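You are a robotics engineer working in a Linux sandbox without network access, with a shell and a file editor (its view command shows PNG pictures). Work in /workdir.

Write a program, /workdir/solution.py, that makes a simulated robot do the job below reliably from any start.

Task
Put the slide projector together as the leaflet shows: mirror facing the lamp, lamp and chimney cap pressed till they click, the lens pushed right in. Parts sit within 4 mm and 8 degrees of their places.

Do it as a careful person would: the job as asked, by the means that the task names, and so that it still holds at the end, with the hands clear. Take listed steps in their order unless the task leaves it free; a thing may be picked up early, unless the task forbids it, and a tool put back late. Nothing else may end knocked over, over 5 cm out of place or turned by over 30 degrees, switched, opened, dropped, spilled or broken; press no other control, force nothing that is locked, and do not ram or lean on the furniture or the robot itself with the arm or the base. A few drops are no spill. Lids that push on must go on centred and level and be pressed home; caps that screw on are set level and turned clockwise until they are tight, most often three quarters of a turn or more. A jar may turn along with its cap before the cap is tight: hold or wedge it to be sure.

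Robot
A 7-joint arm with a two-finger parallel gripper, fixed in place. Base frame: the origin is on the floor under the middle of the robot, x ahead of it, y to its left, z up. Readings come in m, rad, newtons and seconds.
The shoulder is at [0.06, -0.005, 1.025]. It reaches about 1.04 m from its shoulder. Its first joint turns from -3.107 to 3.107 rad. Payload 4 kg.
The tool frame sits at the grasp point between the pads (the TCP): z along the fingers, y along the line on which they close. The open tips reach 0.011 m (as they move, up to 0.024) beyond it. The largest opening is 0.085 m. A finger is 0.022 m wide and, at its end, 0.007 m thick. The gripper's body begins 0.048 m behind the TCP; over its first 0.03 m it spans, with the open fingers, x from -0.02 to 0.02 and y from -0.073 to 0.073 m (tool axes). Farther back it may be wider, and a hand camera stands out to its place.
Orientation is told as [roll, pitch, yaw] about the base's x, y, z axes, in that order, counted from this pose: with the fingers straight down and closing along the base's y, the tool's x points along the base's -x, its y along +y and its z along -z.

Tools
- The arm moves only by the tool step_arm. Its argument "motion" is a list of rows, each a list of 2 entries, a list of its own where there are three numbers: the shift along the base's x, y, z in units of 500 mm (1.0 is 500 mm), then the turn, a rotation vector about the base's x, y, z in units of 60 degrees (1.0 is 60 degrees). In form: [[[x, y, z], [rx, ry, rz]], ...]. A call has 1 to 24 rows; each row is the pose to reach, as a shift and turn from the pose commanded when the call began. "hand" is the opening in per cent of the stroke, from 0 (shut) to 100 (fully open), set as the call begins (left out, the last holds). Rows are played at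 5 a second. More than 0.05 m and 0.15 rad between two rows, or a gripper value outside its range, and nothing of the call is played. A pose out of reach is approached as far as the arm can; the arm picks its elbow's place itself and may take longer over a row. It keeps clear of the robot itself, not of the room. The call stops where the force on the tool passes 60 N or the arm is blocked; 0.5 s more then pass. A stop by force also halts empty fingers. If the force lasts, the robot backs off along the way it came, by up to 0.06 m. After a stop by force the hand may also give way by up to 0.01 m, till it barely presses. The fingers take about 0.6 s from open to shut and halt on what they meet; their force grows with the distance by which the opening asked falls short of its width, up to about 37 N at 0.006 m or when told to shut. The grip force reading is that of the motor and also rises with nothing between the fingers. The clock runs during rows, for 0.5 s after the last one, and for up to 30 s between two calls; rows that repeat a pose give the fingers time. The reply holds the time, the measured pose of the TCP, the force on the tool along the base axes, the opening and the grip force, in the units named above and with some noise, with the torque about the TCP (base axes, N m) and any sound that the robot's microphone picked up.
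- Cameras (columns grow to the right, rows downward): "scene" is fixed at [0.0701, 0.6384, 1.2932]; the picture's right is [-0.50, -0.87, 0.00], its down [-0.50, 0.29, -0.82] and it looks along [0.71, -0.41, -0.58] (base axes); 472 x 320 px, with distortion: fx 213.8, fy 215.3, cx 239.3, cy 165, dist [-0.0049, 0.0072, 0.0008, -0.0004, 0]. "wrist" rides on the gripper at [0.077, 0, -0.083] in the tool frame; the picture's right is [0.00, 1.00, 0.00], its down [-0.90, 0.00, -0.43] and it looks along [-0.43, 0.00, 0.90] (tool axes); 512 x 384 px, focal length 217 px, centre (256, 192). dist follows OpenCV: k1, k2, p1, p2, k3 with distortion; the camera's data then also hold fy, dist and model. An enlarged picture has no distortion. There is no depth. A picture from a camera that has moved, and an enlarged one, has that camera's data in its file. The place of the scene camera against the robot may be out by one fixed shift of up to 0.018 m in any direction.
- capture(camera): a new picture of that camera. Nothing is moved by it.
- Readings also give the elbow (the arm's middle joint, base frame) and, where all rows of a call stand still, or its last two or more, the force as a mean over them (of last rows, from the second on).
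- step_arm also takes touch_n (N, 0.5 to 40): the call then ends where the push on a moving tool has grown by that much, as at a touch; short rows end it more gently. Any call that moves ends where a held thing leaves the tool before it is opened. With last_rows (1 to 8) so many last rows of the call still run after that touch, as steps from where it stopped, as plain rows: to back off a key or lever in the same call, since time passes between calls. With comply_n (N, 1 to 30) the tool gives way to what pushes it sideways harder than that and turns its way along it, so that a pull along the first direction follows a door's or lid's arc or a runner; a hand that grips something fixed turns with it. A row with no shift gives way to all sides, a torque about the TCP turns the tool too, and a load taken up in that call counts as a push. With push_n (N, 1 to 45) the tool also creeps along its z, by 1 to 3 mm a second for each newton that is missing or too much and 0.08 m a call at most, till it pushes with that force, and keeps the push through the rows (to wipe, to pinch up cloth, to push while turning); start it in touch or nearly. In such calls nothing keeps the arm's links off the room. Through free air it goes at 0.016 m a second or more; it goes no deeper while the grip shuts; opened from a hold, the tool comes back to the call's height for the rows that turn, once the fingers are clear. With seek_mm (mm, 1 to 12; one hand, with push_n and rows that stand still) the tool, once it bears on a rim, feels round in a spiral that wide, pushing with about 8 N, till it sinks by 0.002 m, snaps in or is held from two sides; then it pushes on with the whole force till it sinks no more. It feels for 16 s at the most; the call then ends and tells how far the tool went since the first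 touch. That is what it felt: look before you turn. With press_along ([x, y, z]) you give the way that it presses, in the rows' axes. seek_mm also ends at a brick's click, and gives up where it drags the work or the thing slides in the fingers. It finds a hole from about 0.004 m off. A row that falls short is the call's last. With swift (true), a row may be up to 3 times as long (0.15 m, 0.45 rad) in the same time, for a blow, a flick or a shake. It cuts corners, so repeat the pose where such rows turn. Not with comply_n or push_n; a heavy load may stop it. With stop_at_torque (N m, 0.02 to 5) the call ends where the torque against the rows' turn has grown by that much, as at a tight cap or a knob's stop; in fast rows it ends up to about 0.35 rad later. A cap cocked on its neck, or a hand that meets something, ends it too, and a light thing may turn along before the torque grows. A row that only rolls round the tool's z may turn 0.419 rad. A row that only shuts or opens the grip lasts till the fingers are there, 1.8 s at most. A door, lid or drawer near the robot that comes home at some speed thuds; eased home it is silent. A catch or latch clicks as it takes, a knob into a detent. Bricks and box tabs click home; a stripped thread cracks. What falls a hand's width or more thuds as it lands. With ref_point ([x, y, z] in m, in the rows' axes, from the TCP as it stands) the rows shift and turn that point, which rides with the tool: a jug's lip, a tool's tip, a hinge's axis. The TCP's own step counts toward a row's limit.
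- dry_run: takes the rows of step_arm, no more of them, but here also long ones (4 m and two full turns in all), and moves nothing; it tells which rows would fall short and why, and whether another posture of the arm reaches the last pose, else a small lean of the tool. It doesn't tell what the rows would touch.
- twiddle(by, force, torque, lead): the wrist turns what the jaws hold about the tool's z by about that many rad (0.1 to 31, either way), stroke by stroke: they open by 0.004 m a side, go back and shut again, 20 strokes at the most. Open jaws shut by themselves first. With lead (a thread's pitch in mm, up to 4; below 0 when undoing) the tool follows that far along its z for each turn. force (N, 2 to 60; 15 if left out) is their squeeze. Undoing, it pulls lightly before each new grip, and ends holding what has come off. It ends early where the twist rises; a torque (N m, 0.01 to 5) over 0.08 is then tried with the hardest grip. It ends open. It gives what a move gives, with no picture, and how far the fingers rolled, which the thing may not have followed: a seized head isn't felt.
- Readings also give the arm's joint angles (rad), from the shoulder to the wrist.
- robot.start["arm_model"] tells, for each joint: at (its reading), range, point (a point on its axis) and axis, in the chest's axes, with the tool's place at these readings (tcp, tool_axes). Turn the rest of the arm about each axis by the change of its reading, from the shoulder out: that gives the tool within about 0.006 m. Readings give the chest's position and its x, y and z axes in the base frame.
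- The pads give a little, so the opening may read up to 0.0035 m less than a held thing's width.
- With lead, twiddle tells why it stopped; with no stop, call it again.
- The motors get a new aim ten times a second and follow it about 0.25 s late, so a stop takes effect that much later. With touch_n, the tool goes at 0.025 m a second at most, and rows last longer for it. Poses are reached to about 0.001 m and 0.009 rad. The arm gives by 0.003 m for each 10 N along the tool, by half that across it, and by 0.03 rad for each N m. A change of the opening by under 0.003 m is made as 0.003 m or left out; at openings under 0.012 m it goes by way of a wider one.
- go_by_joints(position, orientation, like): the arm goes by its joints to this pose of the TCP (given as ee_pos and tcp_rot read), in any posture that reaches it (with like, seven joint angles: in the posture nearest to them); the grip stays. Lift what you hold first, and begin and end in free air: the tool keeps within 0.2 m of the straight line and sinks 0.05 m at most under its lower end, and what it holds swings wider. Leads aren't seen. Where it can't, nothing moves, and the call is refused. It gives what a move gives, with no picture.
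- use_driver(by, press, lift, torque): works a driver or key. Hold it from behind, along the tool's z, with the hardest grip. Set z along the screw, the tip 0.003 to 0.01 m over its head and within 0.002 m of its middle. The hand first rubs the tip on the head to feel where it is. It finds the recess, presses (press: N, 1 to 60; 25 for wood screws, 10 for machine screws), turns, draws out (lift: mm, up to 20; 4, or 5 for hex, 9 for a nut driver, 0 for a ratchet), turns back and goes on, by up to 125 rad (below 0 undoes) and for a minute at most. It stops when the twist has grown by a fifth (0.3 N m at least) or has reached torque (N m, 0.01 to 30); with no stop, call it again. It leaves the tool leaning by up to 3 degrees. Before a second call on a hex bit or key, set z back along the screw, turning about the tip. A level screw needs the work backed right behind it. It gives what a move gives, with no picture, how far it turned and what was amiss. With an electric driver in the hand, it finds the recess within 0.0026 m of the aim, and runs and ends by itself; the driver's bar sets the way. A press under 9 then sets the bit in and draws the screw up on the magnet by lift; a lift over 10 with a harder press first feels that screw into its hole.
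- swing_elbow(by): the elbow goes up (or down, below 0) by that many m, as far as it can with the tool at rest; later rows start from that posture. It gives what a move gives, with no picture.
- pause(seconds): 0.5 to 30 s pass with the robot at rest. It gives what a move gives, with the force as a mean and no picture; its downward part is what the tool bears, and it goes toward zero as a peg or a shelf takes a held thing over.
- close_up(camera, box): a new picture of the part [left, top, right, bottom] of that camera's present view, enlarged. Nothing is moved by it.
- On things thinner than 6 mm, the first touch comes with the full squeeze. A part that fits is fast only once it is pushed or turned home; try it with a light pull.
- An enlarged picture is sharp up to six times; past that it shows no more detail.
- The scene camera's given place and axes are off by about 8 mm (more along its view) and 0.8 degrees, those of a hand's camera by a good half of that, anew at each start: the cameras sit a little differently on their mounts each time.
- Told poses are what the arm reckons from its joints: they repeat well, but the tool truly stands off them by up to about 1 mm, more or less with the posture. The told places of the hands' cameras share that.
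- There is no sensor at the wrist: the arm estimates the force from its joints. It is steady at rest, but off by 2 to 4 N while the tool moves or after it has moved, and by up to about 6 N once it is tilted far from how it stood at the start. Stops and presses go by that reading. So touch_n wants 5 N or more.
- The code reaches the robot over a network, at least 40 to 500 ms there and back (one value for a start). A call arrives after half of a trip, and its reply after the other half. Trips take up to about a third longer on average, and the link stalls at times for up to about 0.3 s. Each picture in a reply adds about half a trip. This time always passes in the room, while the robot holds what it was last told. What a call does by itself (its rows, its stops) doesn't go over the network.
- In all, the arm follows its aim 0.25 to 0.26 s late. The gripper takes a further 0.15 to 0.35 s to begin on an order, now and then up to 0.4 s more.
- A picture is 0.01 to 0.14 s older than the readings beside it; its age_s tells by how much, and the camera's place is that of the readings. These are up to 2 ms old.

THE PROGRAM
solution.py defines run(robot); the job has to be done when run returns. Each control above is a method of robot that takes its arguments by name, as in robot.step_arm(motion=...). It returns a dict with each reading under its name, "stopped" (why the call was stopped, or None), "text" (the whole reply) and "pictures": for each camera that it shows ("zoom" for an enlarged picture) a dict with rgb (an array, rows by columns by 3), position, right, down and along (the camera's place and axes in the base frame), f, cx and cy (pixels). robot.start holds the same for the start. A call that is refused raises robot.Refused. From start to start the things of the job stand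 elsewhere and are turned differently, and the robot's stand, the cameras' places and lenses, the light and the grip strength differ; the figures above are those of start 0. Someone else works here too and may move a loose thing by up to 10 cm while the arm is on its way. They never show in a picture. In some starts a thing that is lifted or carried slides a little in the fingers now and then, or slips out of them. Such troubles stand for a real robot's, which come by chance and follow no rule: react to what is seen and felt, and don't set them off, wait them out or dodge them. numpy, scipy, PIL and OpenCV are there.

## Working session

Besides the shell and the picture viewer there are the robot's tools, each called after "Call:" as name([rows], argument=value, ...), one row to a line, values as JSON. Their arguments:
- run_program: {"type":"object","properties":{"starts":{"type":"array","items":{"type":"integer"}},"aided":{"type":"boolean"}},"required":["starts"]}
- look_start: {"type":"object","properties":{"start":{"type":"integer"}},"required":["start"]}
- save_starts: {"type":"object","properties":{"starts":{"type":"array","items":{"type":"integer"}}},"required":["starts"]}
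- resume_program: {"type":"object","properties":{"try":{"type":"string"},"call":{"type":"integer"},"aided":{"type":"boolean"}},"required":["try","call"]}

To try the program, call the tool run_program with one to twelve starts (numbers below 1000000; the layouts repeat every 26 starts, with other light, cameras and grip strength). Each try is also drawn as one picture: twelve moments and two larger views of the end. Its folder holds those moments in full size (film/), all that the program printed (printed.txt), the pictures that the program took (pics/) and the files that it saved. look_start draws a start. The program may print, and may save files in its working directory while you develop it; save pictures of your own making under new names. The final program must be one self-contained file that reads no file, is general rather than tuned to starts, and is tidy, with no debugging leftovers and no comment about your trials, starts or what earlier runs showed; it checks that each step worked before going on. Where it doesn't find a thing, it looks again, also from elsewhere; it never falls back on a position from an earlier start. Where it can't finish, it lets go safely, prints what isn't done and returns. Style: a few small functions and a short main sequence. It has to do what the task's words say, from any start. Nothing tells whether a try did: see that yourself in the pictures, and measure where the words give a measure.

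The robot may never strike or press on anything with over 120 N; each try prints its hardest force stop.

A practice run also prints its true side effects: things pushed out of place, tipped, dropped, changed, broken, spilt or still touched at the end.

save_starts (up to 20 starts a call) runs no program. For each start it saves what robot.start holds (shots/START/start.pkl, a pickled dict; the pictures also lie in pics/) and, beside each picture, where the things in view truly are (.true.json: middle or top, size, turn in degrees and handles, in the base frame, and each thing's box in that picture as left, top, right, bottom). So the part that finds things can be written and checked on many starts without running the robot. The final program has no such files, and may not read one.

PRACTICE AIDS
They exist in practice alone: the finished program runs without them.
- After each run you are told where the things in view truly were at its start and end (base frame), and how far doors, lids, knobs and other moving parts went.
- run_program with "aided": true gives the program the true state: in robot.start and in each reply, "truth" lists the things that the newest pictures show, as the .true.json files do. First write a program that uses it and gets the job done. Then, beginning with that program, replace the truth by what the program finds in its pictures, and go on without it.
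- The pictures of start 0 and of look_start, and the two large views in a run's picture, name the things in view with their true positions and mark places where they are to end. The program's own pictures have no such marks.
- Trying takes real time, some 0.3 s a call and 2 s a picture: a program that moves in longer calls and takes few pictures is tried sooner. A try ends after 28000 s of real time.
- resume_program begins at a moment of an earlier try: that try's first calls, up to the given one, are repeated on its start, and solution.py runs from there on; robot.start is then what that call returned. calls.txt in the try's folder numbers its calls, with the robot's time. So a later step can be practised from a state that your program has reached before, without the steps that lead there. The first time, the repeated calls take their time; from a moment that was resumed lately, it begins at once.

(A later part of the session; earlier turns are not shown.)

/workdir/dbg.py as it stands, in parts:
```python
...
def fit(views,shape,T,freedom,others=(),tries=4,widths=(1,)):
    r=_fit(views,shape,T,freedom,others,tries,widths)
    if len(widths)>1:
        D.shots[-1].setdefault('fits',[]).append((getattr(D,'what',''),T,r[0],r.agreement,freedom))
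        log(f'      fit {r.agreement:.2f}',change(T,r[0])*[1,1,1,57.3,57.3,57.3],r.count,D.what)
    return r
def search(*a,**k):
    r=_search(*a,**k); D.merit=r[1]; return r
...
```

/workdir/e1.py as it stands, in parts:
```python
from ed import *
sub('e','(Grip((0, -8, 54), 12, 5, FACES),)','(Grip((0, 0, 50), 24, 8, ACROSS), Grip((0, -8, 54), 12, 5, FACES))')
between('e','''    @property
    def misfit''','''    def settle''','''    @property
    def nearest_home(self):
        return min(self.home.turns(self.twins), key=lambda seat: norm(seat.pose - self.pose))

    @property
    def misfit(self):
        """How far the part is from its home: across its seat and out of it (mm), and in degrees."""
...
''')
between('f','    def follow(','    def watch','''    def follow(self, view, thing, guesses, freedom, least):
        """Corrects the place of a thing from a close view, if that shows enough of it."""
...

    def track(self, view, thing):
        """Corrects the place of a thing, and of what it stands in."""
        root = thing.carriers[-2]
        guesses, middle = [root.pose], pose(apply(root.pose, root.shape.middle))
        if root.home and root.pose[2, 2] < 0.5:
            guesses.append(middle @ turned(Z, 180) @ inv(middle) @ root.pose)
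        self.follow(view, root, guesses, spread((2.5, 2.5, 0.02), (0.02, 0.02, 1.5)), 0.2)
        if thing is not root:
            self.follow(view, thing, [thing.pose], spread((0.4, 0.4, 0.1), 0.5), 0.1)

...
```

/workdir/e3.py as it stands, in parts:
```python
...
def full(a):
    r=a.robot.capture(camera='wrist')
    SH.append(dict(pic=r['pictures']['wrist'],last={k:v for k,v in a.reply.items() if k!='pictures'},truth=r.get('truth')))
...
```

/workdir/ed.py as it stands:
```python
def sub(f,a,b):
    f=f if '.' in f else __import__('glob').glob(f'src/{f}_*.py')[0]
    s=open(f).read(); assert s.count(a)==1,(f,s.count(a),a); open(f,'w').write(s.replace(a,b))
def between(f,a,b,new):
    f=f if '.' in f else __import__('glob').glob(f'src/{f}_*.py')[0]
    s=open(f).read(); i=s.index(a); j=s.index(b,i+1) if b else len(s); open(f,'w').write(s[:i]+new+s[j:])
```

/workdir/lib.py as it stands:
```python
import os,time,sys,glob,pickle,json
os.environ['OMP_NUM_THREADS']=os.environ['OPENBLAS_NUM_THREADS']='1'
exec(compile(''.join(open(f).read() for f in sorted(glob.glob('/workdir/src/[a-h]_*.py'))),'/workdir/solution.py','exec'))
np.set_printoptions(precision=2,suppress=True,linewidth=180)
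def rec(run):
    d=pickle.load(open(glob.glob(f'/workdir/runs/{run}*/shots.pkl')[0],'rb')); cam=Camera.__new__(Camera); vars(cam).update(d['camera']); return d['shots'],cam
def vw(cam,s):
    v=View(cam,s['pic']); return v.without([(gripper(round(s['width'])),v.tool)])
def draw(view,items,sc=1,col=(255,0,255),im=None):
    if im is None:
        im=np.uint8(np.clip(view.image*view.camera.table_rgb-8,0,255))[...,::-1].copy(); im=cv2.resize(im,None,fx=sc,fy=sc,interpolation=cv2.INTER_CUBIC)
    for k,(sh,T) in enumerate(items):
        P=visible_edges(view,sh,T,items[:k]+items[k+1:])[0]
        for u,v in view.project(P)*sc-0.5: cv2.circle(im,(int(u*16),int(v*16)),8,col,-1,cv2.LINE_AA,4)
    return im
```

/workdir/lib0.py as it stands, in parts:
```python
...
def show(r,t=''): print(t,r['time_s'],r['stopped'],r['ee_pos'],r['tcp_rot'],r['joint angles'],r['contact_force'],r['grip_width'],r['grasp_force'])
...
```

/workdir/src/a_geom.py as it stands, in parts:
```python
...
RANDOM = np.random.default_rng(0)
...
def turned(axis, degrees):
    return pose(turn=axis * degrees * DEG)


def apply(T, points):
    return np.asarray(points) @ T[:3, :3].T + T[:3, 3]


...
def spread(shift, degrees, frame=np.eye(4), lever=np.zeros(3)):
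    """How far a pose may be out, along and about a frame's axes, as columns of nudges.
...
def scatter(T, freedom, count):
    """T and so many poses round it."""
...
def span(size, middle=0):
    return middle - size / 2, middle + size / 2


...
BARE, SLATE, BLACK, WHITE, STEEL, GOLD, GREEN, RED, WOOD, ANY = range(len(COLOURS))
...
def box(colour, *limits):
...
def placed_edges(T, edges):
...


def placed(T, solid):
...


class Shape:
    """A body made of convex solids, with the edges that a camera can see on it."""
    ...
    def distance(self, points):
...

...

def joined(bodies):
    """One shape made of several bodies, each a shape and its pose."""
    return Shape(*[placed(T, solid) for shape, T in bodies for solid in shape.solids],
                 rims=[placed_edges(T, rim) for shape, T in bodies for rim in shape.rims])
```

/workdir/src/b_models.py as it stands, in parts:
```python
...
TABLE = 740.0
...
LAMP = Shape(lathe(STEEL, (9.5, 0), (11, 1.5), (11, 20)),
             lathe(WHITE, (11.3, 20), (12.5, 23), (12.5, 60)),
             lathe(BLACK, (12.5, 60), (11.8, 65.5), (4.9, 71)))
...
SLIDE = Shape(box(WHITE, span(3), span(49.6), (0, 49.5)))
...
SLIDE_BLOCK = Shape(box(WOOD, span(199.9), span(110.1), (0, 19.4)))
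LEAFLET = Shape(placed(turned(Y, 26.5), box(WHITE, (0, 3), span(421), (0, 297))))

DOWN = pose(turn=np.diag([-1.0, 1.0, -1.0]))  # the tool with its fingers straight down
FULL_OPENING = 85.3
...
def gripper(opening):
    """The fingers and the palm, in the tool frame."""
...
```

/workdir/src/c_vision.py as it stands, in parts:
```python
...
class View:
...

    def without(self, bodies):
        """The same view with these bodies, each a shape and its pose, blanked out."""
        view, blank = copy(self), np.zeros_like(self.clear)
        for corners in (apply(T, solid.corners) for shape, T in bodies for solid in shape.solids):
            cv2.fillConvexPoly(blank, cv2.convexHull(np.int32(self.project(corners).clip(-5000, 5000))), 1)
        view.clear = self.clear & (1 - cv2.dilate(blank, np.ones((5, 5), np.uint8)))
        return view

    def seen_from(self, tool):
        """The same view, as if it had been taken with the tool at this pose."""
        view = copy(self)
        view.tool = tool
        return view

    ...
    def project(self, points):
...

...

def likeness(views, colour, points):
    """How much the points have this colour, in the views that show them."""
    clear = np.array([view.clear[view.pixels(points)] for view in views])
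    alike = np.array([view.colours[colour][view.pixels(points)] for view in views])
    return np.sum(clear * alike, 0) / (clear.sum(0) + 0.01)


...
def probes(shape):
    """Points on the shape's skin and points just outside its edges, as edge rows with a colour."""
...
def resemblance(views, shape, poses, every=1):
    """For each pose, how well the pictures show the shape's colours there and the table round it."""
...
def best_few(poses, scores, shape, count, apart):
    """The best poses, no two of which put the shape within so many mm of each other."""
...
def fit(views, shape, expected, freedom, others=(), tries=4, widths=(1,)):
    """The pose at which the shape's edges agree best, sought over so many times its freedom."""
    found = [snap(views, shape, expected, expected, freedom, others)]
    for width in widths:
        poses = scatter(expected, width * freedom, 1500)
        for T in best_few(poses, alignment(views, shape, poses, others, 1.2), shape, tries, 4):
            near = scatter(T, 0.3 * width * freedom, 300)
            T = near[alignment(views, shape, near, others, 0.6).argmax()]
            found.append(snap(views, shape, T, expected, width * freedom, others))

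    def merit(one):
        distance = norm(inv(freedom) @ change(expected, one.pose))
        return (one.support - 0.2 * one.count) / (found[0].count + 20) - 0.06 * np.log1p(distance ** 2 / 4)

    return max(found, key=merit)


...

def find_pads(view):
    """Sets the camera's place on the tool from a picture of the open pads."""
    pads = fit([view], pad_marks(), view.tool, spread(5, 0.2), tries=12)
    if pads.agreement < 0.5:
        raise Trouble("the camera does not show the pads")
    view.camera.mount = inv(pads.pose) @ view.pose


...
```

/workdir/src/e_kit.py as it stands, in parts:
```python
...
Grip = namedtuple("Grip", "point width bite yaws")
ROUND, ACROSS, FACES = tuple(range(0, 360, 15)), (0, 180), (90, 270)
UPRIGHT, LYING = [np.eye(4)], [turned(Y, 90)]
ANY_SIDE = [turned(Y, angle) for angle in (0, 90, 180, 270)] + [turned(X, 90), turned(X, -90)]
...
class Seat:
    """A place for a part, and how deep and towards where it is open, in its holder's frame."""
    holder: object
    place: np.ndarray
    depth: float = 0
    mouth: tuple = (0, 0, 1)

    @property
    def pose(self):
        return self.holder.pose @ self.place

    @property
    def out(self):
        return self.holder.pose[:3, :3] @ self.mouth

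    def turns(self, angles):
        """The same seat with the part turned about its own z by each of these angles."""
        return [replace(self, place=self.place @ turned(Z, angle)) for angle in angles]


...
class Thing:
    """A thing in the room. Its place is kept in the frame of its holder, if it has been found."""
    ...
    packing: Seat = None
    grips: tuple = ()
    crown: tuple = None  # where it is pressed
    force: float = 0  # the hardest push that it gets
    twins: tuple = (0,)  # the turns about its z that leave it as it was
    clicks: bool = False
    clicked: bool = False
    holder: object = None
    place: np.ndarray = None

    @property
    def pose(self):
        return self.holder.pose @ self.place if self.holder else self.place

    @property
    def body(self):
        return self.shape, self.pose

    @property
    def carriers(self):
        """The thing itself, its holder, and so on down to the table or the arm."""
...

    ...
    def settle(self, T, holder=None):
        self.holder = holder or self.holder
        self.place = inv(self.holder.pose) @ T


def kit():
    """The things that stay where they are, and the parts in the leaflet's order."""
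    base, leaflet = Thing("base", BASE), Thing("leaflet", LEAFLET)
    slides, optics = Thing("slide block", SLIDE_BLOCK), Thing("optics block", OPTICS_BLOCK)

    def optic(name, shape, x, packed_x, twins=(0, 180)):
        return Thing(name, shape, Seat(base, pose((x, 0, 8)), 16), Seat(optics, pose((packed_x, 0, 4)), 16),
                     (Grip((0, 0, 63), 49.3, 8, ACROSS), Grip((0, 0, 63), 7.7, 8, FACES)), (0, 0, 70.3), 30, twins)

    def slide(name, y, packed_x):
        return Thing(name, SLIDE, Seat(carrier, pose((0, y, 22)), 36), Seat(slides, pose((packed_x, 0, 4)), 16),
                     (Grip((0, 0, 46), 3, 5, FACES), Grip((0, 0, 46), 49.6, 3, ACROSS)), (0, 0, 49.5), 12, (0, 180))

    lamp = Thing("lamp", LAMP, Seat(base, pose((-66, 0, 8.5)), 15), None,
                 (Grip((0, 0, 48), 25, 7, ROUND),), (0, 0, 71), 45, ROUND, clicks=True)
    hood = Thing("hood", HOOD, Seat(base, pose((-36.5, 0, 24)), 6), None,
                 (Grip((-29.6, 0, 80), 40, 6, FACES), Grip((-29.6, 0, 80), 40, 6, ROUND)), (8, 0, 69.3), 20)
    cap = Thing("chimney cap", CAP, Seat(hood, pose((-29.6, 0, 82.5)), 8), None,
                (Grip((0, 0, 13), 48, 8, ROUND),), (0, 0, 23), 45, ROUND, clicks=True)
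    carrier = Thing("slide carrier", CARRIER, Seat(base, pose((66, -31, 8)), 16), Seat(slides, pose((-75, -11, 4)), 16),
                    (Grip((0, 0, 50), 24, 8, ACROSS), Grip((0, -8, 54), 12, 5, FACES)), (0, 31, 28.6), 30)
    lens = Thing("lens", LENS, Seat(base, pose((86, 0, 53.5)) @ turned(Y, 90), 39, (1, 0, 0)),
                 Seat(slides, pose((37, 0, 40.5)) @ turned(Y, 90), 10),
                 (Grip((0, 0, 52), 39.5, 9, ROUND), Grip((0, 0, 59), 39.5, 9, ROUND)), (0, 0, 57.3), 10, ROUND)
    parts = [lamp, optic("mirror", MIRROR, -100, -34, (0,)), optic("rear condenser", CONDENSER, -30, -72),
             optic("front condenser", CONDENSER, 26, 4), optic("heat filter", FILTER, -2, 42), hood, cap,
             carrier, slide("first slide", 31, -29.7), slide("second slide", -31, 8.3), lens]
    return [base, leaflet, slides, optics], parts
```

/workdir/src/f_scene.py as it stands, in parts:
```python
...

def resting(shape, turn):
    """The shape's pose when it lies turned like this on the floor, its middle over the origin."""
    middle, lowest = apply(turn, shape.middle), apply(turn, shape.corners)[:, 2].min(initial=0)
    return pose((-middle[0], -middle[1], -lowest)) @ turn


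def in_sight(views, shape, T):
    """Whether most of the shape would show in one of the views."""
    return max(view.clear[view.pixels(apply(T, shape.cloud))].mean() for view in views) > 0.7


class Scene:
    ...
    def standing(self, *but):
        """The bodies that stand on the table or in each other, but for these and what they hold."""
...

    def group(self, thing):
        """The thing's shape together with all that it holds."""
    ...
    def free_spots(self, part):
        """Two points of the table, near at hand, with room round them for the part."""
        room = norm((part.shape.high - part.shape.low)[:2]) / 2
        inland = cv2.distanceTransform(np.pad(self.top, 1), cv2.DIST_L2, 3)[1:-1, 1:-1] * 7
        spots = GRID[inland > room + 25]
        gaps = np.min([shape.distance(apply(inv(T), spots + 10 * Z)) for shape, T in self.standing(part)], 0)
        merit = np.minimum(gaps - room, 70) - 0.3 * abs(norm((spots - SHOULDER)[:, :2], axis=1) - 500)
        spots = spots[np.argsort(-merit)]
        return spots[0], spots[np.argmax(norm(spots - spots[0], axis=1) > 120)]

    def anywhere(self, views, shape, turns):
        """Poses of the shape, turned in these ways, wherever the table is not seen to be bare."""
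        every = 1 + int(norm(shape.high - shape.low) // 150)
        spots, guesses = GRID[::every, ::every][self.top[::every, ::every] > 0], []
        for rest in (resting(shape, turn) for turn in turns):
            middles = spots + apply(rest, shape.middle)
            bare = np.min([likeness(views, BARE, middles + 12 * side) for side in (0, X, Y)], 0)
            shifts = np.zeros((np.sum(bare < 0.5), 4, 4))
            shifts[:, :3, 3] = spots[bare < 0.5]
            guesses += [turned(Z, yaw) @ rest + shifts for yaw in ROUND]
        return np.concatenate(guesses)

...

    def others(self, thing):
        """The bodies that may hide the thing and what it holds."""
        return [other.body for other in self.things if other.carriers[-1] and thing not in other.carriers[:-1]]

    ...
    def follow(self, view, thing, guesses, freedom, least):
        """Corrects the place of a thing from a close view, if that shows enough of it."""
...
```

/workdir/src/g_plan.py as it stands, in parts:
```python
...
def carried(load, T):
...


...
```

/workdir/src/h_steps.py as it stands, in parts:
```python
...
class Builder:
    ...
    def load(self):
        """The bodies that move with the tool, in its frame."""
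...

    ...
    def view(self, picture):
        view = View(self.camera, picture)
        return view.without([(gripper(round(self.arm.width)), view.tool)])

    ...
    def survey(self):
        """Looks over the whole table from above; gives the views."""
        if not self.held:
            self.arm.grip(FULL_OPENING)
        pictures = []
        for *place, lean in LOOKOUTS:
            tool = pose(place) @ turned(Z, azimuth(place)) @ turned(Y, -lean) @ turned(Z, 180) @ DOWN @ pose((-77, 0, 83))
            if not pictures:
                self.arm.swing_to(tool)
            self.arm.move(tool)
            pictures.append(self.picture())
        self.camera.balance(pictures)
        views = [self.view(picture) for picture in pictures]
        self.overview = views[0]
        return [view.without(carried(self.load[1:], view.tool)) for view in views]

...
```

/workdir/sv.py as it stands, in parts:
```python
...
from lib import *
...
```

```bash
cd /workdir; grep -h "find" runs/026_start10/log.txt | sed -n 9,16p;  grep -h "find mirror" runs/026_start1/log.txt | head -3; python3 - <<'E'
from lib import *
ims=[]
for run,idx in (('026_start10',(-2,-1)),('026_start1',(-1,))):
    shots,cam=rec(run+'/../'+run)
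    for i in idx: ims.append(shots[i]['pic']['rgb'][...,::-1])
cv2.imwrite('m1.png',np.uint8(255*(np.hstack(ims)/255)**0.8))
E
```

```text
    find chimney cap 1 True 0.38 [685.3 132.8 751.4] 2.8s
    find base 0 True 0.42 [528.6 168.5 782.5] 0.2s
    find leaflet 0 True 0.57 [969.4 151.9 873.5] 0.1s
    find slide block 0 True 0.32 [ 672.3 -118.9  749.7] 0.3s
    find optics block 0 True 0.27 [563.8 475.8 749.8] 0.2s
    find lamp 0 False 0.01  0.1s
    find hood 0 True 0.31 [802.7 480.  784.5] 0.1s
    find chimney cap 0 True 0.36 [684.8 132.6 751.7] 0.1s
    find mirror 1 True 0.26 [1005.4 -639.4  775.2] 1.2s
    find mirror 0 True 0.24 [1005.6 -640.1  775.2] 0.0s
    find mirror 0 True 0.27 [1008.6 -644.6  775.3] 0.0s
```

View /workdir/m1.png

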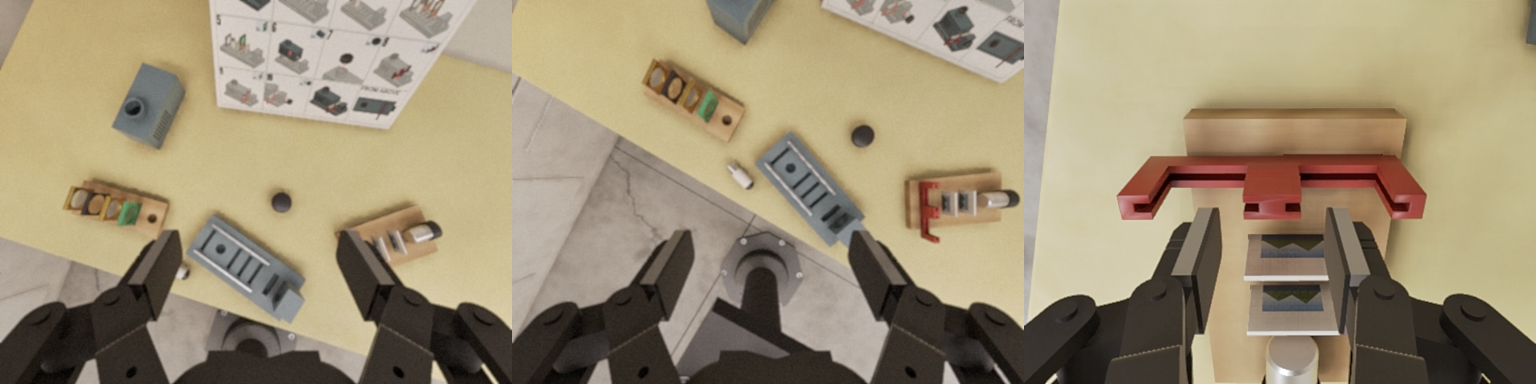

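```bash
cd /workdir; sed -i "s#glob.glob(f'/workdir/runs/{run}\*/shots.pkl')\[0\]#sorted(glob.glob(f'/workdir/runs/{run}*/shots.pkl'),key=len)[0]#" lib.py; grep -h "find lamp" runs/026_start10/log.txt | head -5; grep -h "find " runs/026_start*/log.txt | grep True | awk '{n=$2; if ($3!~/^[0-9]/) n=n $3; for(i=1;i<=NF;i++) if($i=="True") print n,$(i+1)}' | sort | awk '{if($1!=p){printf "\n%s:",$1; p=$1; c=0}; if(c++<8) printf " %s",$2}'; python3 - <<'E'
from lib import *
shots,cam=rec('026_start1'); ims=[s['pic']['rgb'][...,::-1] for s in shots[-4:-1]]
cv2.imwrite('m1.png',np.uint8(255*(np.hstack(ims)/255)**0.8))
E
```

```text
    find lamp 1 True 0.27 [495.7 370.6 752.6] 3.5s
    find lamp 0 False 0.01  0.1s
    find lamp 1 True 0.26 [1068.2  -33.8  752.4] 3.6s
    find lamp 0 True 0.26 [1058.   -35.7  752.5] 0.1s
    find lamp 0 True 0.29 [1056.7  -36.   752.4] 0.1s

base: 0.19 0.20 0.20 0.20 0.20 0.30 0.30 0.30
chimneycap: 0.36 0.36 0.37 0.38 0.38 0.38 0.38 0.38
frontcondenser: 0.18
hood: 0.29 0.30 0.31 0.31 0.32 0.32 0.32 0.32
lamp: 0.20 0.26 0.26 0.26 0.27 0.29 0.29 0.30
leaflet: 0.30 0.31 0.36 0.37 0.38 0.39 0.39 0.40
mirror: 0.24 0.26 0.27 0.27 0.27
opticsblock: 0.17 0.24 0.25 0.25 0.26 0.27 0.27 0.27
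slideblock: 0.20 0.22 0.22 0.22 0.22 0.22 0.22 0.23
```

View /workdir/m1.png

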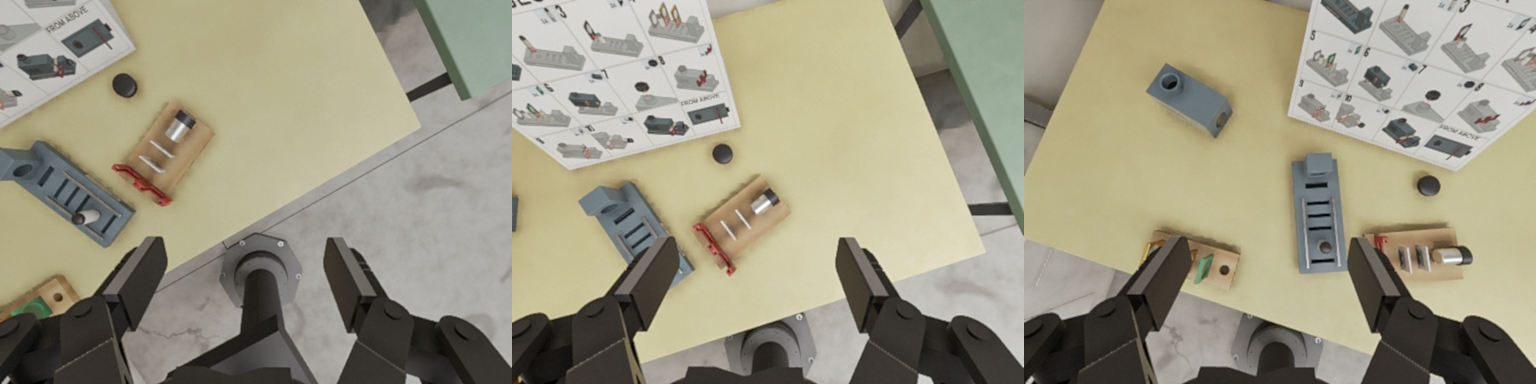

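```bash
cd /workdir; awk '/== lens/{f++} f==1' runs/026_start22/log.txt | awk '/  insert/{g=1} g' | grep -v "pic$" | sed 's/ J \[[^]]*\]//; s/  */ /g' | cut -c1-130 | head -16; for s in 5 9 11; do awk '/== lens/{f++} f==1' runs/026_start$s/log.txt | awk '/  insert/{g=1} g' | grep "touch\|seek\|/ins\|seen lens\|INST" | sed 's/ J \[[^]]*\]//; s/  */ /g' | cut -c1-110; done
```

```text
 insert
 #317 694.5s 3 touch_n=7 [815. 62.6 806.8] [ 0. 15. -169.] F [-2.2 0.8 0.1] w 40.1 stopped in row 2: the force on the tool changed
 #318 695.6s 2 touch_n=10 [814.5 61.6 807.1] [ 0. 16. -168.] F [-1.8 -2.6 -0.7] w 39.5 stopped in row 2: the force on the tool cha
 /insert [0.9 6.8 0.4]
 #319 696.9s 2 hand=62.7 [814.4 62.6 807.8] [ 0. 16. -168.] F [-1.8 -3.8 -0.9] w 53.6
 #320 698.6s 5 [814.5 62.7 847.6] [ 0. 16. -168.] F [-1.1 -2.4 -0.5] w 53.6
 /put 
 inspect
 fit 0.31 [ 0.2 -0.7 0. 0. -0. 0.3] 252 base
 seen base err [-4.4 -0.6 0.5] yaw -0.4 tilt 0.1/0 0.4s
 fit 0.62 [-0.9 0.9 -0.2 -0.1 0.2 0.1] 87 lens
 fit 0.60 [-0.5 -1.2 -0.7 -0.1 0.7 0.9] 87 lens
 seen lens err [-0.5 0.9 -0.1] yaw 178.7 tilt 90.4/2 0.3s
 /inspect 
 pinch
 !! TROUBLE the fingers cannot get at the base
 #288 601.5s 3 touch_n=7 [725.8 12.4 807.5] [ -0. -0. -170.] F [ 4.8 -1.9 -1.7] w 40.0
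 #289 602.6s 2 touch_n=10 [725.8 12.4 807.6] [ -0. -0. -170.] F [ 9.3 -1.1 -2.7] w 40.0
 /insert [ 0.7 -0.1 0.3]
 seen lens err [0.7 0.4 0.5] yaw -2.4 tilt 89.3/6 0.3s
 /inspect 
 INSTALLED lens [0.5 0.4 0.6] False
 #312 669.1s 3 touch_n=7 [516.6 47.3 804.6] [ 0. 1. -166.] F [ 1.5 -0.7 -2.7] w 39.6 stopped in row 1: the for
 #313 688.7s 2 push_n=10 seek_mm=5 [553.5 59.5 806.7] [ 2. 0. -167.] F [-7.7 -1.9 -1.2] w 39.6 the tool went s
 #314 689.9s 2 touch_n=10 [553.5 59.5 806.7] [ 2. 0. -167.] F [-7.7 -1.9 -1.4] w 39.6
 /insert [ 3.1 -2.2 0.9]
 seen lens err [ 0.2 -1. -0.6] yaw 178.8 tilt 91.0/4 0.2s
 /inspect 
 INSTALLED lens [ 0.7 -0.8 1.1] False
 #332 697.1s 3 touch_n=7 [500.5 98.2 806.2] [ -0. 0. 152.] F [-6.8 5.9 2.2] w 39.6
 #333 698.2s 2 touch_n=10 [500.5 98.3 806.2] [ -0. 0. 152.] F [-10.5 7.4 3.2] w 39.6
 /insert [0.4 0.3 0.1]
 seen lens err [-0. -1. -0.2] yaw -145.2 tilt 90.2/2 0.2s
 /inspect 
 INSTALLED lens [ 0.3 -1. 0.1] False
```

```bash
cd /workdir; grep -B1 "seen base" runs/026_start22/log.txt | grep -v "^--" | awk '/fit/{a=$2} /seen/{gsub(/[][]/," "); printf "%s(%s,%s) ",a,$4,$5}' | cut -c1-1800; echo; grep -n "pic$" runs/026_start22/log.txt | awk '{print $2}' | tail -32 | tr '\n' ' '; python3 sv.py 026_start22 312 314 321
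```

```text
0.58(0.3,0.) 0.58(0.8,-0.) 0.58(0.8,0.) 0.57(1.1,-0.3) 0.49(0.8,-0.1) 0.39(0.8,0.1) 0.58(0.7,-0.1) 0.58(0.7,-0.1) 0.64(1.1,-0.1) 0.59(1.3,-0.1) 0.54(0.2,0.1) 0.54(0.2,0.1) 0.58(0.7,-0.3) 0.54(0.3,-0.2) 0.52(0.,0.2) 0.52(0.1,0.2) 0.52(0.4,-0.3) 0.48(0.3,-0.2) 0.47(0.9,-0.2) 0.50(0.8,-0.3) 0.52(0.7,-0.3) 0.52(0.7,-0.3) 0.45(0.7,-0.3) 0.43(0.7,-0.3) 0.55(0.6,-0.1) 0.54(0.6,-0.1) 0.45(1.,-0.) 0.43(1.,-0.1) 0.74(0.9,0.) 0.74(0.9,0.) 0.74(0.9,0.) 0.41(1.4,0.2) 0.39(1.6,-0.1) 0.52(1.4,-0.2) 0.53(1.4,-0.2) 0.51(1.2,-0.2) 0.48(1.6,-0.1) 0.22(0.1,-0.8) 0.25(0.5,0.5) 0.25(0.5,0.6) 0.32(0.5,0.) 0.35(0.7,0.3) 0.36(0.6,-0.) 0.36(0.6,-0.) 0.44(0.6,-0.4) 0.30(0.3,-0.9) 0.36(0.8,-0.3) 0.26(0.5,-0.4) 0.27(0.3,-0.4) 0.32(0.9,0.3) 0.29(1.2,0.3) 0.28(0.6,0.7) 0.32(1.,0.3) 0.40(1.1,0.5) 0.40(1.1,0.5) 0.30(0.4,0.4) 0.31(-6.6,-0.9) 0.31(-6.6,-0.9) 0.31(-4.4,-0.6) 

#276 #278 #286 #289 #293 #295 #298 #305 #308 #313 #315 #321 #327 #329 #331 #333 #339 #341 #343 #345 #351 #353 #355 #357 #363 #365 #367 #369 #375 #377 #379 #381 Traceback (most recent call last):
  File "/workdir/sv.py", line 5, in <module>
    raw=c.endswith('r'); s=[s for s in shots if s['call']==int(c.rstrip('r'))][0]; cam.mount=s.get('mount',cam.mount); v=vw(cam,s)
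                           ~~~~~~~~~~~~~~~~~~~~~~~~~~~~~~~~~~~~~~~~~~~~~~~~~~~^^^
IndexError: list index out of range
```

```bash
cd /workdir; python3 sv.py 026_start22 305 313 315;  awk '/draw_base/{f=1} f' runs/026_start22/log.txt | grep -v "pic$\|seen\|block" | sed 's/ J \[[^]]*\]//; s/  */ /g' | cut -c1-100 | head -34
```

```text
 draw_base_nearer
 #294 644.8s 4 [807.7 56. 916.6] [ 0. 15. -168.] F [-2.6 -3.4 -0.7] w 0.0
 fit 0.40 [ 0.1 0.2 -0. 0. 0. -0. ] 424 base
 fit 0.40 [ 0. 0. -0. -0. 0. -0.] 420 base
 #296 647.8s 2 hand=76.4 [807.7 56. 916.3] [ 0. 15. -168.] F [-2.6 -3.4 -0.8] w 65.2
 #297 651.0s 3 touch_n=14 [808. 56.5 858. ] [ 0. 15. -168.] F [-2.5 -2.2 0.8] w 65.2
 fit 0.30 [-0.6 -0.1 -0. -0. 0. 0. ] 551 base
 #299 653.9s 3 touch_n=10 [807.6 56.3 828.3] [ 0. 15. -168.] F [-2.6 -1.8 -1.1] w 65.2
 #300 655.9s 2 hand=0.0 [807.7 56.1 828.6] [ 0. 15. -168.] F [-3.1 -0.8 -0.9] w 52.1
 #301 658.5s 10 [777.7 55.1 828.7] [ 0. 15. -168.] F [ 8.2 -0.1 -1.3] w 52.1
 #302 660.5s 2 hand=77.5 [777.6 55.1 828.8] [ 0. 15. -168.] F [-1.8 -1.3 -1.2] w 65.9
 #303 662.2s 5 [772.7 54.4 868.7] [ 0. 15. -168.] F [-3.4 -1.8 0. ] w 65.9
 /draw_base_nearer 
 plan lens True (39.5, 0.15, array([ 1. , -0. , 0.3]), 'base', np.float64(0.29)) 0.1s
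 pick
 #304 666.3s 16 [ 683. -353.7 909.6] [-0. 14. 99.] F [-2.2 -2.1 0.4] w 65.5
 fit 0.43 [-0. -0.2 -0. 0.1 0. 0. ] 144 lens
 #306 668.9s 2 hand=62.7 [ 683.3 -353.3 910.3] [-0. 14. 99.] F [-2.2 -2.1 0.1] w 53.6
 #307 673.3s 4 touch_n=14 [ 683.1 -354.3 823.7] [-0. 15. 98.] F [-1.1 -0.8 -0.2] w 54.0
 fit 0.47 [ 0.1 -0.1 0. -0.5 -0.1 -0. ] 140 lens
 #309 676.0s 3 touch_n=10 [ 683.4 -354.1 794. ] [-0. 15. 98.] F [-1.7 0.4 -0.7] w 53.6
 #310 677.9s 2 hand=0.0 [ 683.4 -354.2 794.5] [-0. 15. 98.] F [-1.2 0.5 -0.3] w 40.1
 #311 679.6s 5 [ 683. -353.9 818. ] [-0. 15. 98.] F [-3. -1. -2.] w 40.1
 /pick 
 put
 #312 683.8s 16 [855.4 72. 924.8] [ 1. 20. -168.] F [-5. 0.9 -1.7] w 40.1
 fit 0.31 [-1.1 -0.5 0. 0. -0. -0.7] 61 base
 fit 0.53 [ 1.3 0.2 -2.6 -0.1 -1.9 -0.1] 77 lens
 hold lens slid [-0.1 -0.5 -0.1] err [ 1.1 0.7 -1.6] 9] yaw -10.9 tilt 86.7/5
 #314 690.3s 4 touch_n=14 [854.8 69.3 805.3] [ 0. 17. -169.] F [-2.3 -1.6 -1.2] w 40.1
 fit 0.51 [ 0.3 0.1 -1.1 -0. -0.7 -0. ] 154 lens
 hold lens slid [-0.5 -0.5 -0.3] err [ 0.7 0.6 -0.5] 0.7] yaw 0.7 tilt 88.5/2
 #316 691.9s 2 touch_n=8 [850.5 69.1 807. ] [ 0. 16. -169.] F [-0.6 -3.9 -1.2] w 40.1
 insert
```

View /workdir/m1.png

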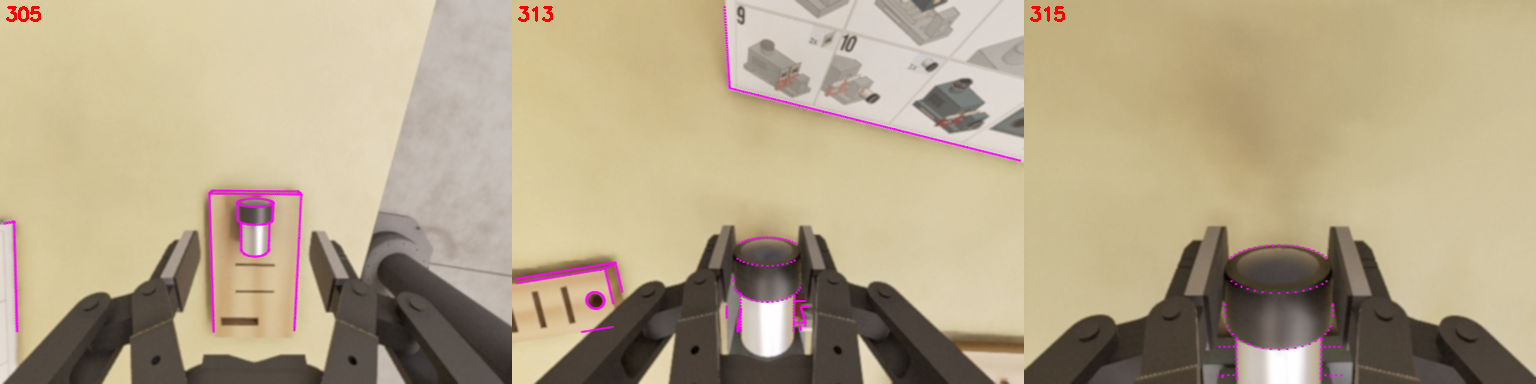

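```bash
cd /workdir; cat ih.py; cat > e2.py <<'E'
from ed import *
# ---- kit
sub('e','(Grip((0, 0, 50), 24, 8, ACROSS), Grip((0, -8, 54), 12, 5, FACES))','(Grip((0, -8, 54), 12, 5, FACES),)')
sub('e','''        return Thing(name, shape, Seat(base, pose((x, 0, 8)), 16), Seat(optics, pose((packed_x, 0, 4)), 16),
                     (Grip((0, 0, 63), 49.3, 8, ACROSS), Grip((0, 0, 63), 7.7, 8, FACES)), (0, 0, 70.3), 30, twins)
''','''        grips = (Grip((0, 0, 54), 49.3, 9, ACROSS), Grip((0, 0, 63), 49.3, 8, ACROSS), Grip((0, 0, 63), 7.7, 8, FACES),
                 Grip((0, 0, 38), 49.3, 8, ACROSS), Grip((0, 0, 12), 49.3, 8, ACROSS))
        return Thing(name, shape, Seat(base, pose((x, 0, 8)), 16), Seat(optics, pose((packed_x, 0, 4)), 16),
                     grips, (0, 0, 70.3), 30, twins)
''')
sub('e','''        return Thing(name, SLIDE, Seat(carrier, pose((0, y, 22)), 36), Seat(slides, pose((packed_x, 0, 4)), 16),
                     (Grip((0, 0, 46), 3, 5, FACES), Grip((0, 0, 46), 49.6, 3, ACROSS)), (0, 0, 49.5), 12, (0, 180))
''','''        grips = (Grip((0, 0, 46), 3, 7, FACES), Grip((0, 0, 46), 49.6, 3, ACROSS), Grip((0, 0, 25), 49.6, 3, ACROSS))
        return Thing(name, SLIDE, Seat(carrier, pose((0, y, 22)), 36), Seat(slides, pose((packed_x, 0, 4)), 16),
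                     grips, (0, 0, 49.5), 10, (0, 180))
''')
sub('e','(Grip((-29.6, 0, 80), 40, 6, FACES), Grip((-29.6, 0, 80), 40, 6, ROUND))','(Grip((-29.6, 0, 80), 40, 8, FACES), Grip((-29.6, 0, 80), 40, 8, ROUND))')
sub('e','''    place: np.ndarray = None

''','''    place: np.ndarray = None
    level: bool = True  # whether it stands or lies flat
    last_seen: np.ndarray = None

''')
sub('e','''        self.place = inv(self.holder.pose) @ T
''','''        self.place = inv(self.holder.pose) @ T

    def lose(self):
        self.last_seen, self.holder = apply(self.pose, self.shape.middle), None
''')
sub('e','''    holder: object
    place: np.ndarray
    depth''','''    holder: object
    place: np.ndarray
    depth''')
# ---- views
between('c','    def without(','    def seen_from','''    def cover(self, solids):
        """The pixels on and just round these solids."""
        covered = np.zeros_like(self.clear)
        for solid in solids:
            cv2.fillConvexPoly(covered, cv2.convexHull(np.int32(self.project(solid.corners).clip(-5000, 5000))), 1)
        return cv2.dilate(covered, np.ones((5, 5), np.uint8))

    def without(self, solids):
        """The same view with these solids blanked out."""
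        view = copy(self)
        view.clear = self.clear & (1 - self.cover(solids))
        return view

    def against(self, solids, colours):
        """The same view for seeking these colours: solids that have them are blanked out, others count as bare."""
        alike = {ANY, *colours, *((WHITE, STEEL) if {WHITE, STEEL} & colours else ())}
        view = self.without([solid for solid in solids if solid.colour in alike])
        view.colours = self.colours.copy()
        view.colours[BARE] = np.where(self.cover(solids), 1 - self.colours[list(colours)].max(0), self.colours[BARE])
        return view

    def ground(self):
        """The points of the table's plane that the pixels show."""
        eye, axes = self.pose[:3, 3], self.pose[:3, :3]
        spots = np.dstack(np.meshgrid(*map(np.arange, self.size))) - self.centre
        rays = spots @ axes[:, :2].T + self.focus * axes[:, 2]
        return eye + rays * (TABLE - eye[2]) / np.minimum(rays[..., 2:], -1)

''')
sub('c','''def likeness(views, colour, points):''','''def likeness(views, colour, points, doubt=0.01):''')
sub('c','(clear.sum(0) + 0.01)','(clear.sum(0) + doubt)')
between('c','def search(','def find_pads','''def flipped(shape, T):
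    """The three poses in which the shape fills the same box as at T."""
    middle = pose(shape.middle)
    return [T @ middle @ turned(axis, 180) @ inv(middle) for axis in (X, Y, Z)]


def merit(views, shape, seen):
    """How surely the pictures show the shape where it was fitted, by its edges and its colours."""
    return seen.agreement * resemblance(views, shape, seen.pose[None])[0] ** 0.5


def search(views, shape, guesses, freedom, others):
    """Fits of the shape near the likeliest of the guesses, first by colour, then by edges."""
    parts = np.array_split(guesses, len(guesses) // 4000 + 1)
    guesses = guesses[np.argsort(-np.concatenate([resemblance(views, shape, part, 7) for part in parts]))[:1500]]
    for T in best_few(guesses, resemblance(views, shape, guesses), shape, 8, 25):
        for size in (1, 0.8, 0.6, 0.4):
            near = scatter(T, freedom * size, 100)
            T = near[resemblance(views, shape, near).argmax()]
        yield fit(views, shape, T, freedom, others, 1)


''')
sub('c','''    def merit(one):
        distance''','''    def worth(one):
        distance''')
sub('c','max(found, key=merit)','max(found, key=worth)')
sub('a','''def joined(bodies):
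    """One shape made of several bodies, each a shape and its pose."""
    return Shape(*[placed(T, solid) for shape, T in bodies for solid in shape.solids],
                 rims=[placed_edges(T, rim) for shape, T in bodies for rim in shape.rims])
''','''def solids_of(bodies):
    """The solids of several bodies, each a shape and its pose."""
    return [placed(T, solid) for shape, T in bodies for solid in shape.solids]


def joined(bodies):
    return Shape(*solids_of(bodies), rims=[placed_edges(T, rim) for shape, T in bodies for rim in shape.rims])
''')
sub('b','''box(WHITE, (0, 3), span(421), (0, 297))))
''','''box(WHITE, (0, 3), span(421), (0, 297))))
LEAFLET_ROOM = placed(turned(Y, 26.5), box(ANY, (-8, 12), span(450), (-5, 310)))
''')
between('f','    def anywhere','    def others','''    def backdrop(self, view, thing):
        """The view for seeking a thing among the things that are known, on the table alone if it is a part."""
        solids = solids_of(self.standing(thing))
        if self.leaflet.holder and thing is not self.leaflet:
            solids.append(placed(self.leaflet.pose, LEAFLET_ROOM))
        view = view.against(solids, {solid.colour for solid in self.group(thing).solids})
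        if thing.home:
            cells = np.float32((view.ground() - GRID[0, 0]) / CELL)
            view.clear &= cv2.remap(self.top, cells[..., 1], cells[..., 0], cv2.INTER_NEAREST)
        return view

    def on_table(self, views, thing, turns):
        """Poses of a thing, turned in these ways, wherever the table is free and not seen to be bare."""
        shape, guesses = thing.shape, []
        every = 1 + int(norm(shape.high - shape.low) // 150)
        spots = GRID[::every, ::every][self.top[::every, ::every] > 0]
        for rest in (resting(shape, turn) for turn in turns):
            middles = spots + apply(rest, shape.middle)
            bare = np.min([likeness(views, BARE, middles + 12 * side) for side in (0, X, Y)], 0)
            free = (bare < 0.5) & (distance(middles, self.standing(thing)) > 0) & (nearness(thing, middles) > 0.45)
            shifts = np.zeros((free.sum(), 4, 4))
            shifts[:, :3, 3] = spots[free]
            guesses += [turned(Z, yaw) @ rest + shifts for yaw in ROUND]
        return np.concatenate(guesses)

    def tumbled(self, views, part):
        """Poses of a part in any attitude, wherever its colour shows near the place at which it was lost."""
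        skin, count = probes(part.shape)[0], 30000
        colour = np.bincount(skin[:, 12].astype(int)).argmax()
        points = RANDOM.uniform((-140, -140, TABLE), (140, 140, TABLE + 130), (100000, 3)) + part.last_seen * (1, 1, 0)
        points = points[np.argsort(-likeness(views, colour, points, 1))[:600]]
        points = points[np.argsort(distance(points, self.standing(part)) < 0, kind="stable")[:150]]
        poses = np.repeat(np.eye(4)[None], count, 0)
        poses[:, :3, :3] = Rotation.random(count, RANDOM).as_matrix()
        marks = RANDOM.choice(skin[skin[:, 12] == colour, :3], count)
        poses[:, :3, 3] = RANDOM.choice(points, count) - np.einsum("nij,nj->ni", poses[:, :3, :3], marks)
        return poses

    def sightings(self, views, thing):
        """Fits of a thing wherever it may be, each with its holder and whether it lies level there."""
        shape, others = self.group(thing), self.standing(thing)
        if thing.holder:
            yield from ((seen, self.table, thing.level)
                        for seen in search(views, shape, thing.pose[None], ON_TABLE if thing.level else LOOSE, others))
            return
        fallen = thing.home and thing.last_seen is not None
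        turns = ANY_SIDE if fallen else LYING if thing.shape is LAMP else UPRIGHT
        yield from ((seen, self.table, True)
                    for seen in search(views, shape, self.on_table(views, thing, turns), ON_TABLE, others))
        if fallen:
            for seat in thing.packing, thing.home:
                if seat and seat.holder.carriers[-1] and (seat is thing.packing or seat.holder.in_place):
                    yield fit(views, shape, seat.pose, spread(0.7, 0.7), others), seat.holder, True
            yield from ((seen, self.table, False)
                        for seen in search(views, shape, self.tumbled(views, thing), LOOSE, others))

    def find(self, views, thing):
        """Seeks a thing where it was or, if it is lost, anywhere; tells whether it was found."""
        views, shape = [self.backdrop(view, thing) for view in views], self.group(thing)

        def worth(seen, holder, level):
            place = 1.3 if holder is not self.table else 1 if level else 0.85
            return merit(views, shape, seen) * place * nearness(thing, apply(seen.pose, shape.middle))

        best = max(self.sightings(views, thing), key=lambda sighting: worth(*sighting), default=None)
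        if not best or worth(*best) < 0.13:
            return False
        seen, holder, thing.level = best
        thing.settle(seen.pose, holder)
        return True

    def check(self, views):
        """Gives up the places of the things that the views no longer show there."""
        for thing in self.things:
            if thing.holder is self.table and not self.find(views, thing) and in_sight(views, *thing.body):
                thing.lose()

''')
between('f','GRID = ','def resting','''CELL = 7.0
GRID = np.stack(np.meshgrid(np.arange(200, 1300, CELL), np.arange(-900, 900, CELL), TABLE, indexing="ij"), -1)[:, :, 0]
ON_TABLE, LOOSE = spread((4, 4, 0.1), (0.05, 0.05, 4)), spread(4, 8)


''')
sub('f','''def in_sight(''','''def distance(points, bodies):
    """How far the points are from the nearest of the bodies."""
    return np.min([np.full(len(points), np.inf), *[shape.distance(apply(inv(T), points)) for shape, T in bodies]], 0)


def nearness(thing, points):
    """How likely a thing is to turn up at these points, from 1 down."""
    if thing.holder or thing.last_seen is None:
        return 1
    return np.interp(norm((points - thing.last_seen)[..., :2], axis=-1), (130, 600), (1, 0.4))


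def in_sight(''')
sub('f','[1:-1, 1:-1] * 7','[1:-1, 1:-1] * CELL')
sub('f','gaps = np.min([shape.distance(apply(inv(T), spots + 10 * Z)) for shape, T in self.standing(part)], 0)\n        merit = np.minimum(gaps - room, 70)','gaps = distance(spots + 10 * Z, self.standing(part))\n        worth = np.minimum(gaps - room, 70)')
sub('f','np.argsort(-merit)]','np.argsort(-worth)]')
sub('e','''    @property
    def out(self):
        """The direction in which the part''','''    @property
    def in_place(self):
        return not self.home or self.entered

    @property
    def out(self):
        """The direction in which the part''')
between('f','    def track(','    def watch','''    def track(self, view, thing):
        """Corrects the place of a thing, and of what it stands in."""
        root = thing.carriers[-2]
        guesses = [root.pose] + (flipped(root.shape, root.pose) if root.pose[2, 2] < 0.9 else [])
        self.follow(view, root, guesses, spread((2.5, 2.5, 0.02), (0.02, 0.02, 1.5)) if root.level else LOOSE / 3, 0.2)
        if thing is not root:
            self.follow(view, thing, [thing.pose], spread((0.4, 0.4, 0.1), 0.5), 0.1)

''')
sub('h','view.without([(gripper(round(self.arm.width)), view.tool)])','view.without(solids_of([(gripper(round(self.arm.width)), view.tool)]))')
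sub('h','view.without(carried(self.load[1:], view.tool))','view.without(solids_of(carried(self.load[1:], view.tool)))')
sub('lib.py','v.without([(gripper(round(s[\'width\'])),v.tool)])','v.without(solids_of([(gripper(round(s[\'width\'])),v.tool)]))')
E
python3 e2.py
```

```text
# replays the in-hand fits of recorded runs from the first (planned) hold
from lib import *
sc=Scene(); S={t.name:t.shape for t in sc.things}
for run in sys.argv[1:]:
    shots,cam=rec(run); first={}; o=''
    for s in shots:
        held=[n for n,(T,h) in s.get('things',{}).items() if h=='arm']
        if not held: first={}; continue
        n=held[0]; F=[f for f in s.get('fits',[]) if f[0]==n]
        if not F: continue
        cam.mount=s['mount']; v=vw(cam,s)
        if n not in first: first[n]=inv(v.tool)@F[0][1]; o+=f'\n {n[:9]}'
        T=v.tool@first[n]; oth=[(S[k],x[0]) for k,x in s['things'].items() if k!=n]
        fr=spread((1.5,.3,2),(.5,2.5,1),v.tool,T[:3,3]-v.tool[:3,3]); res=[]
        for slip in (np.zeros(6),np.array([3,0,-3,0,6*DEG,0])):
            E=v.tool@pose(slip[:3],slip[3:])@first[n]
            r=fit([v],S[n],E,fr,oth,widths=(1,3)); d=change(np.eye(4),inv(v.tool)@r.pose@inv(first[n])); res.append((r,d))
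        (r,d),(r2,d2)=res; o+=f' {r.agreement*100:.0f}[{d[0]:.1f} {d[2]:.1f} {d[4]/DEG:.0f}]'+('' if norm(apply(r.pose,(0,0,0))-apply(r2.pose,(0,0,0)))<1.5 else f'X[{d2[0]:.0f} {d2[2]:.0f} {d2[4]/DEG:.0f}]')
    print(run,o)
```

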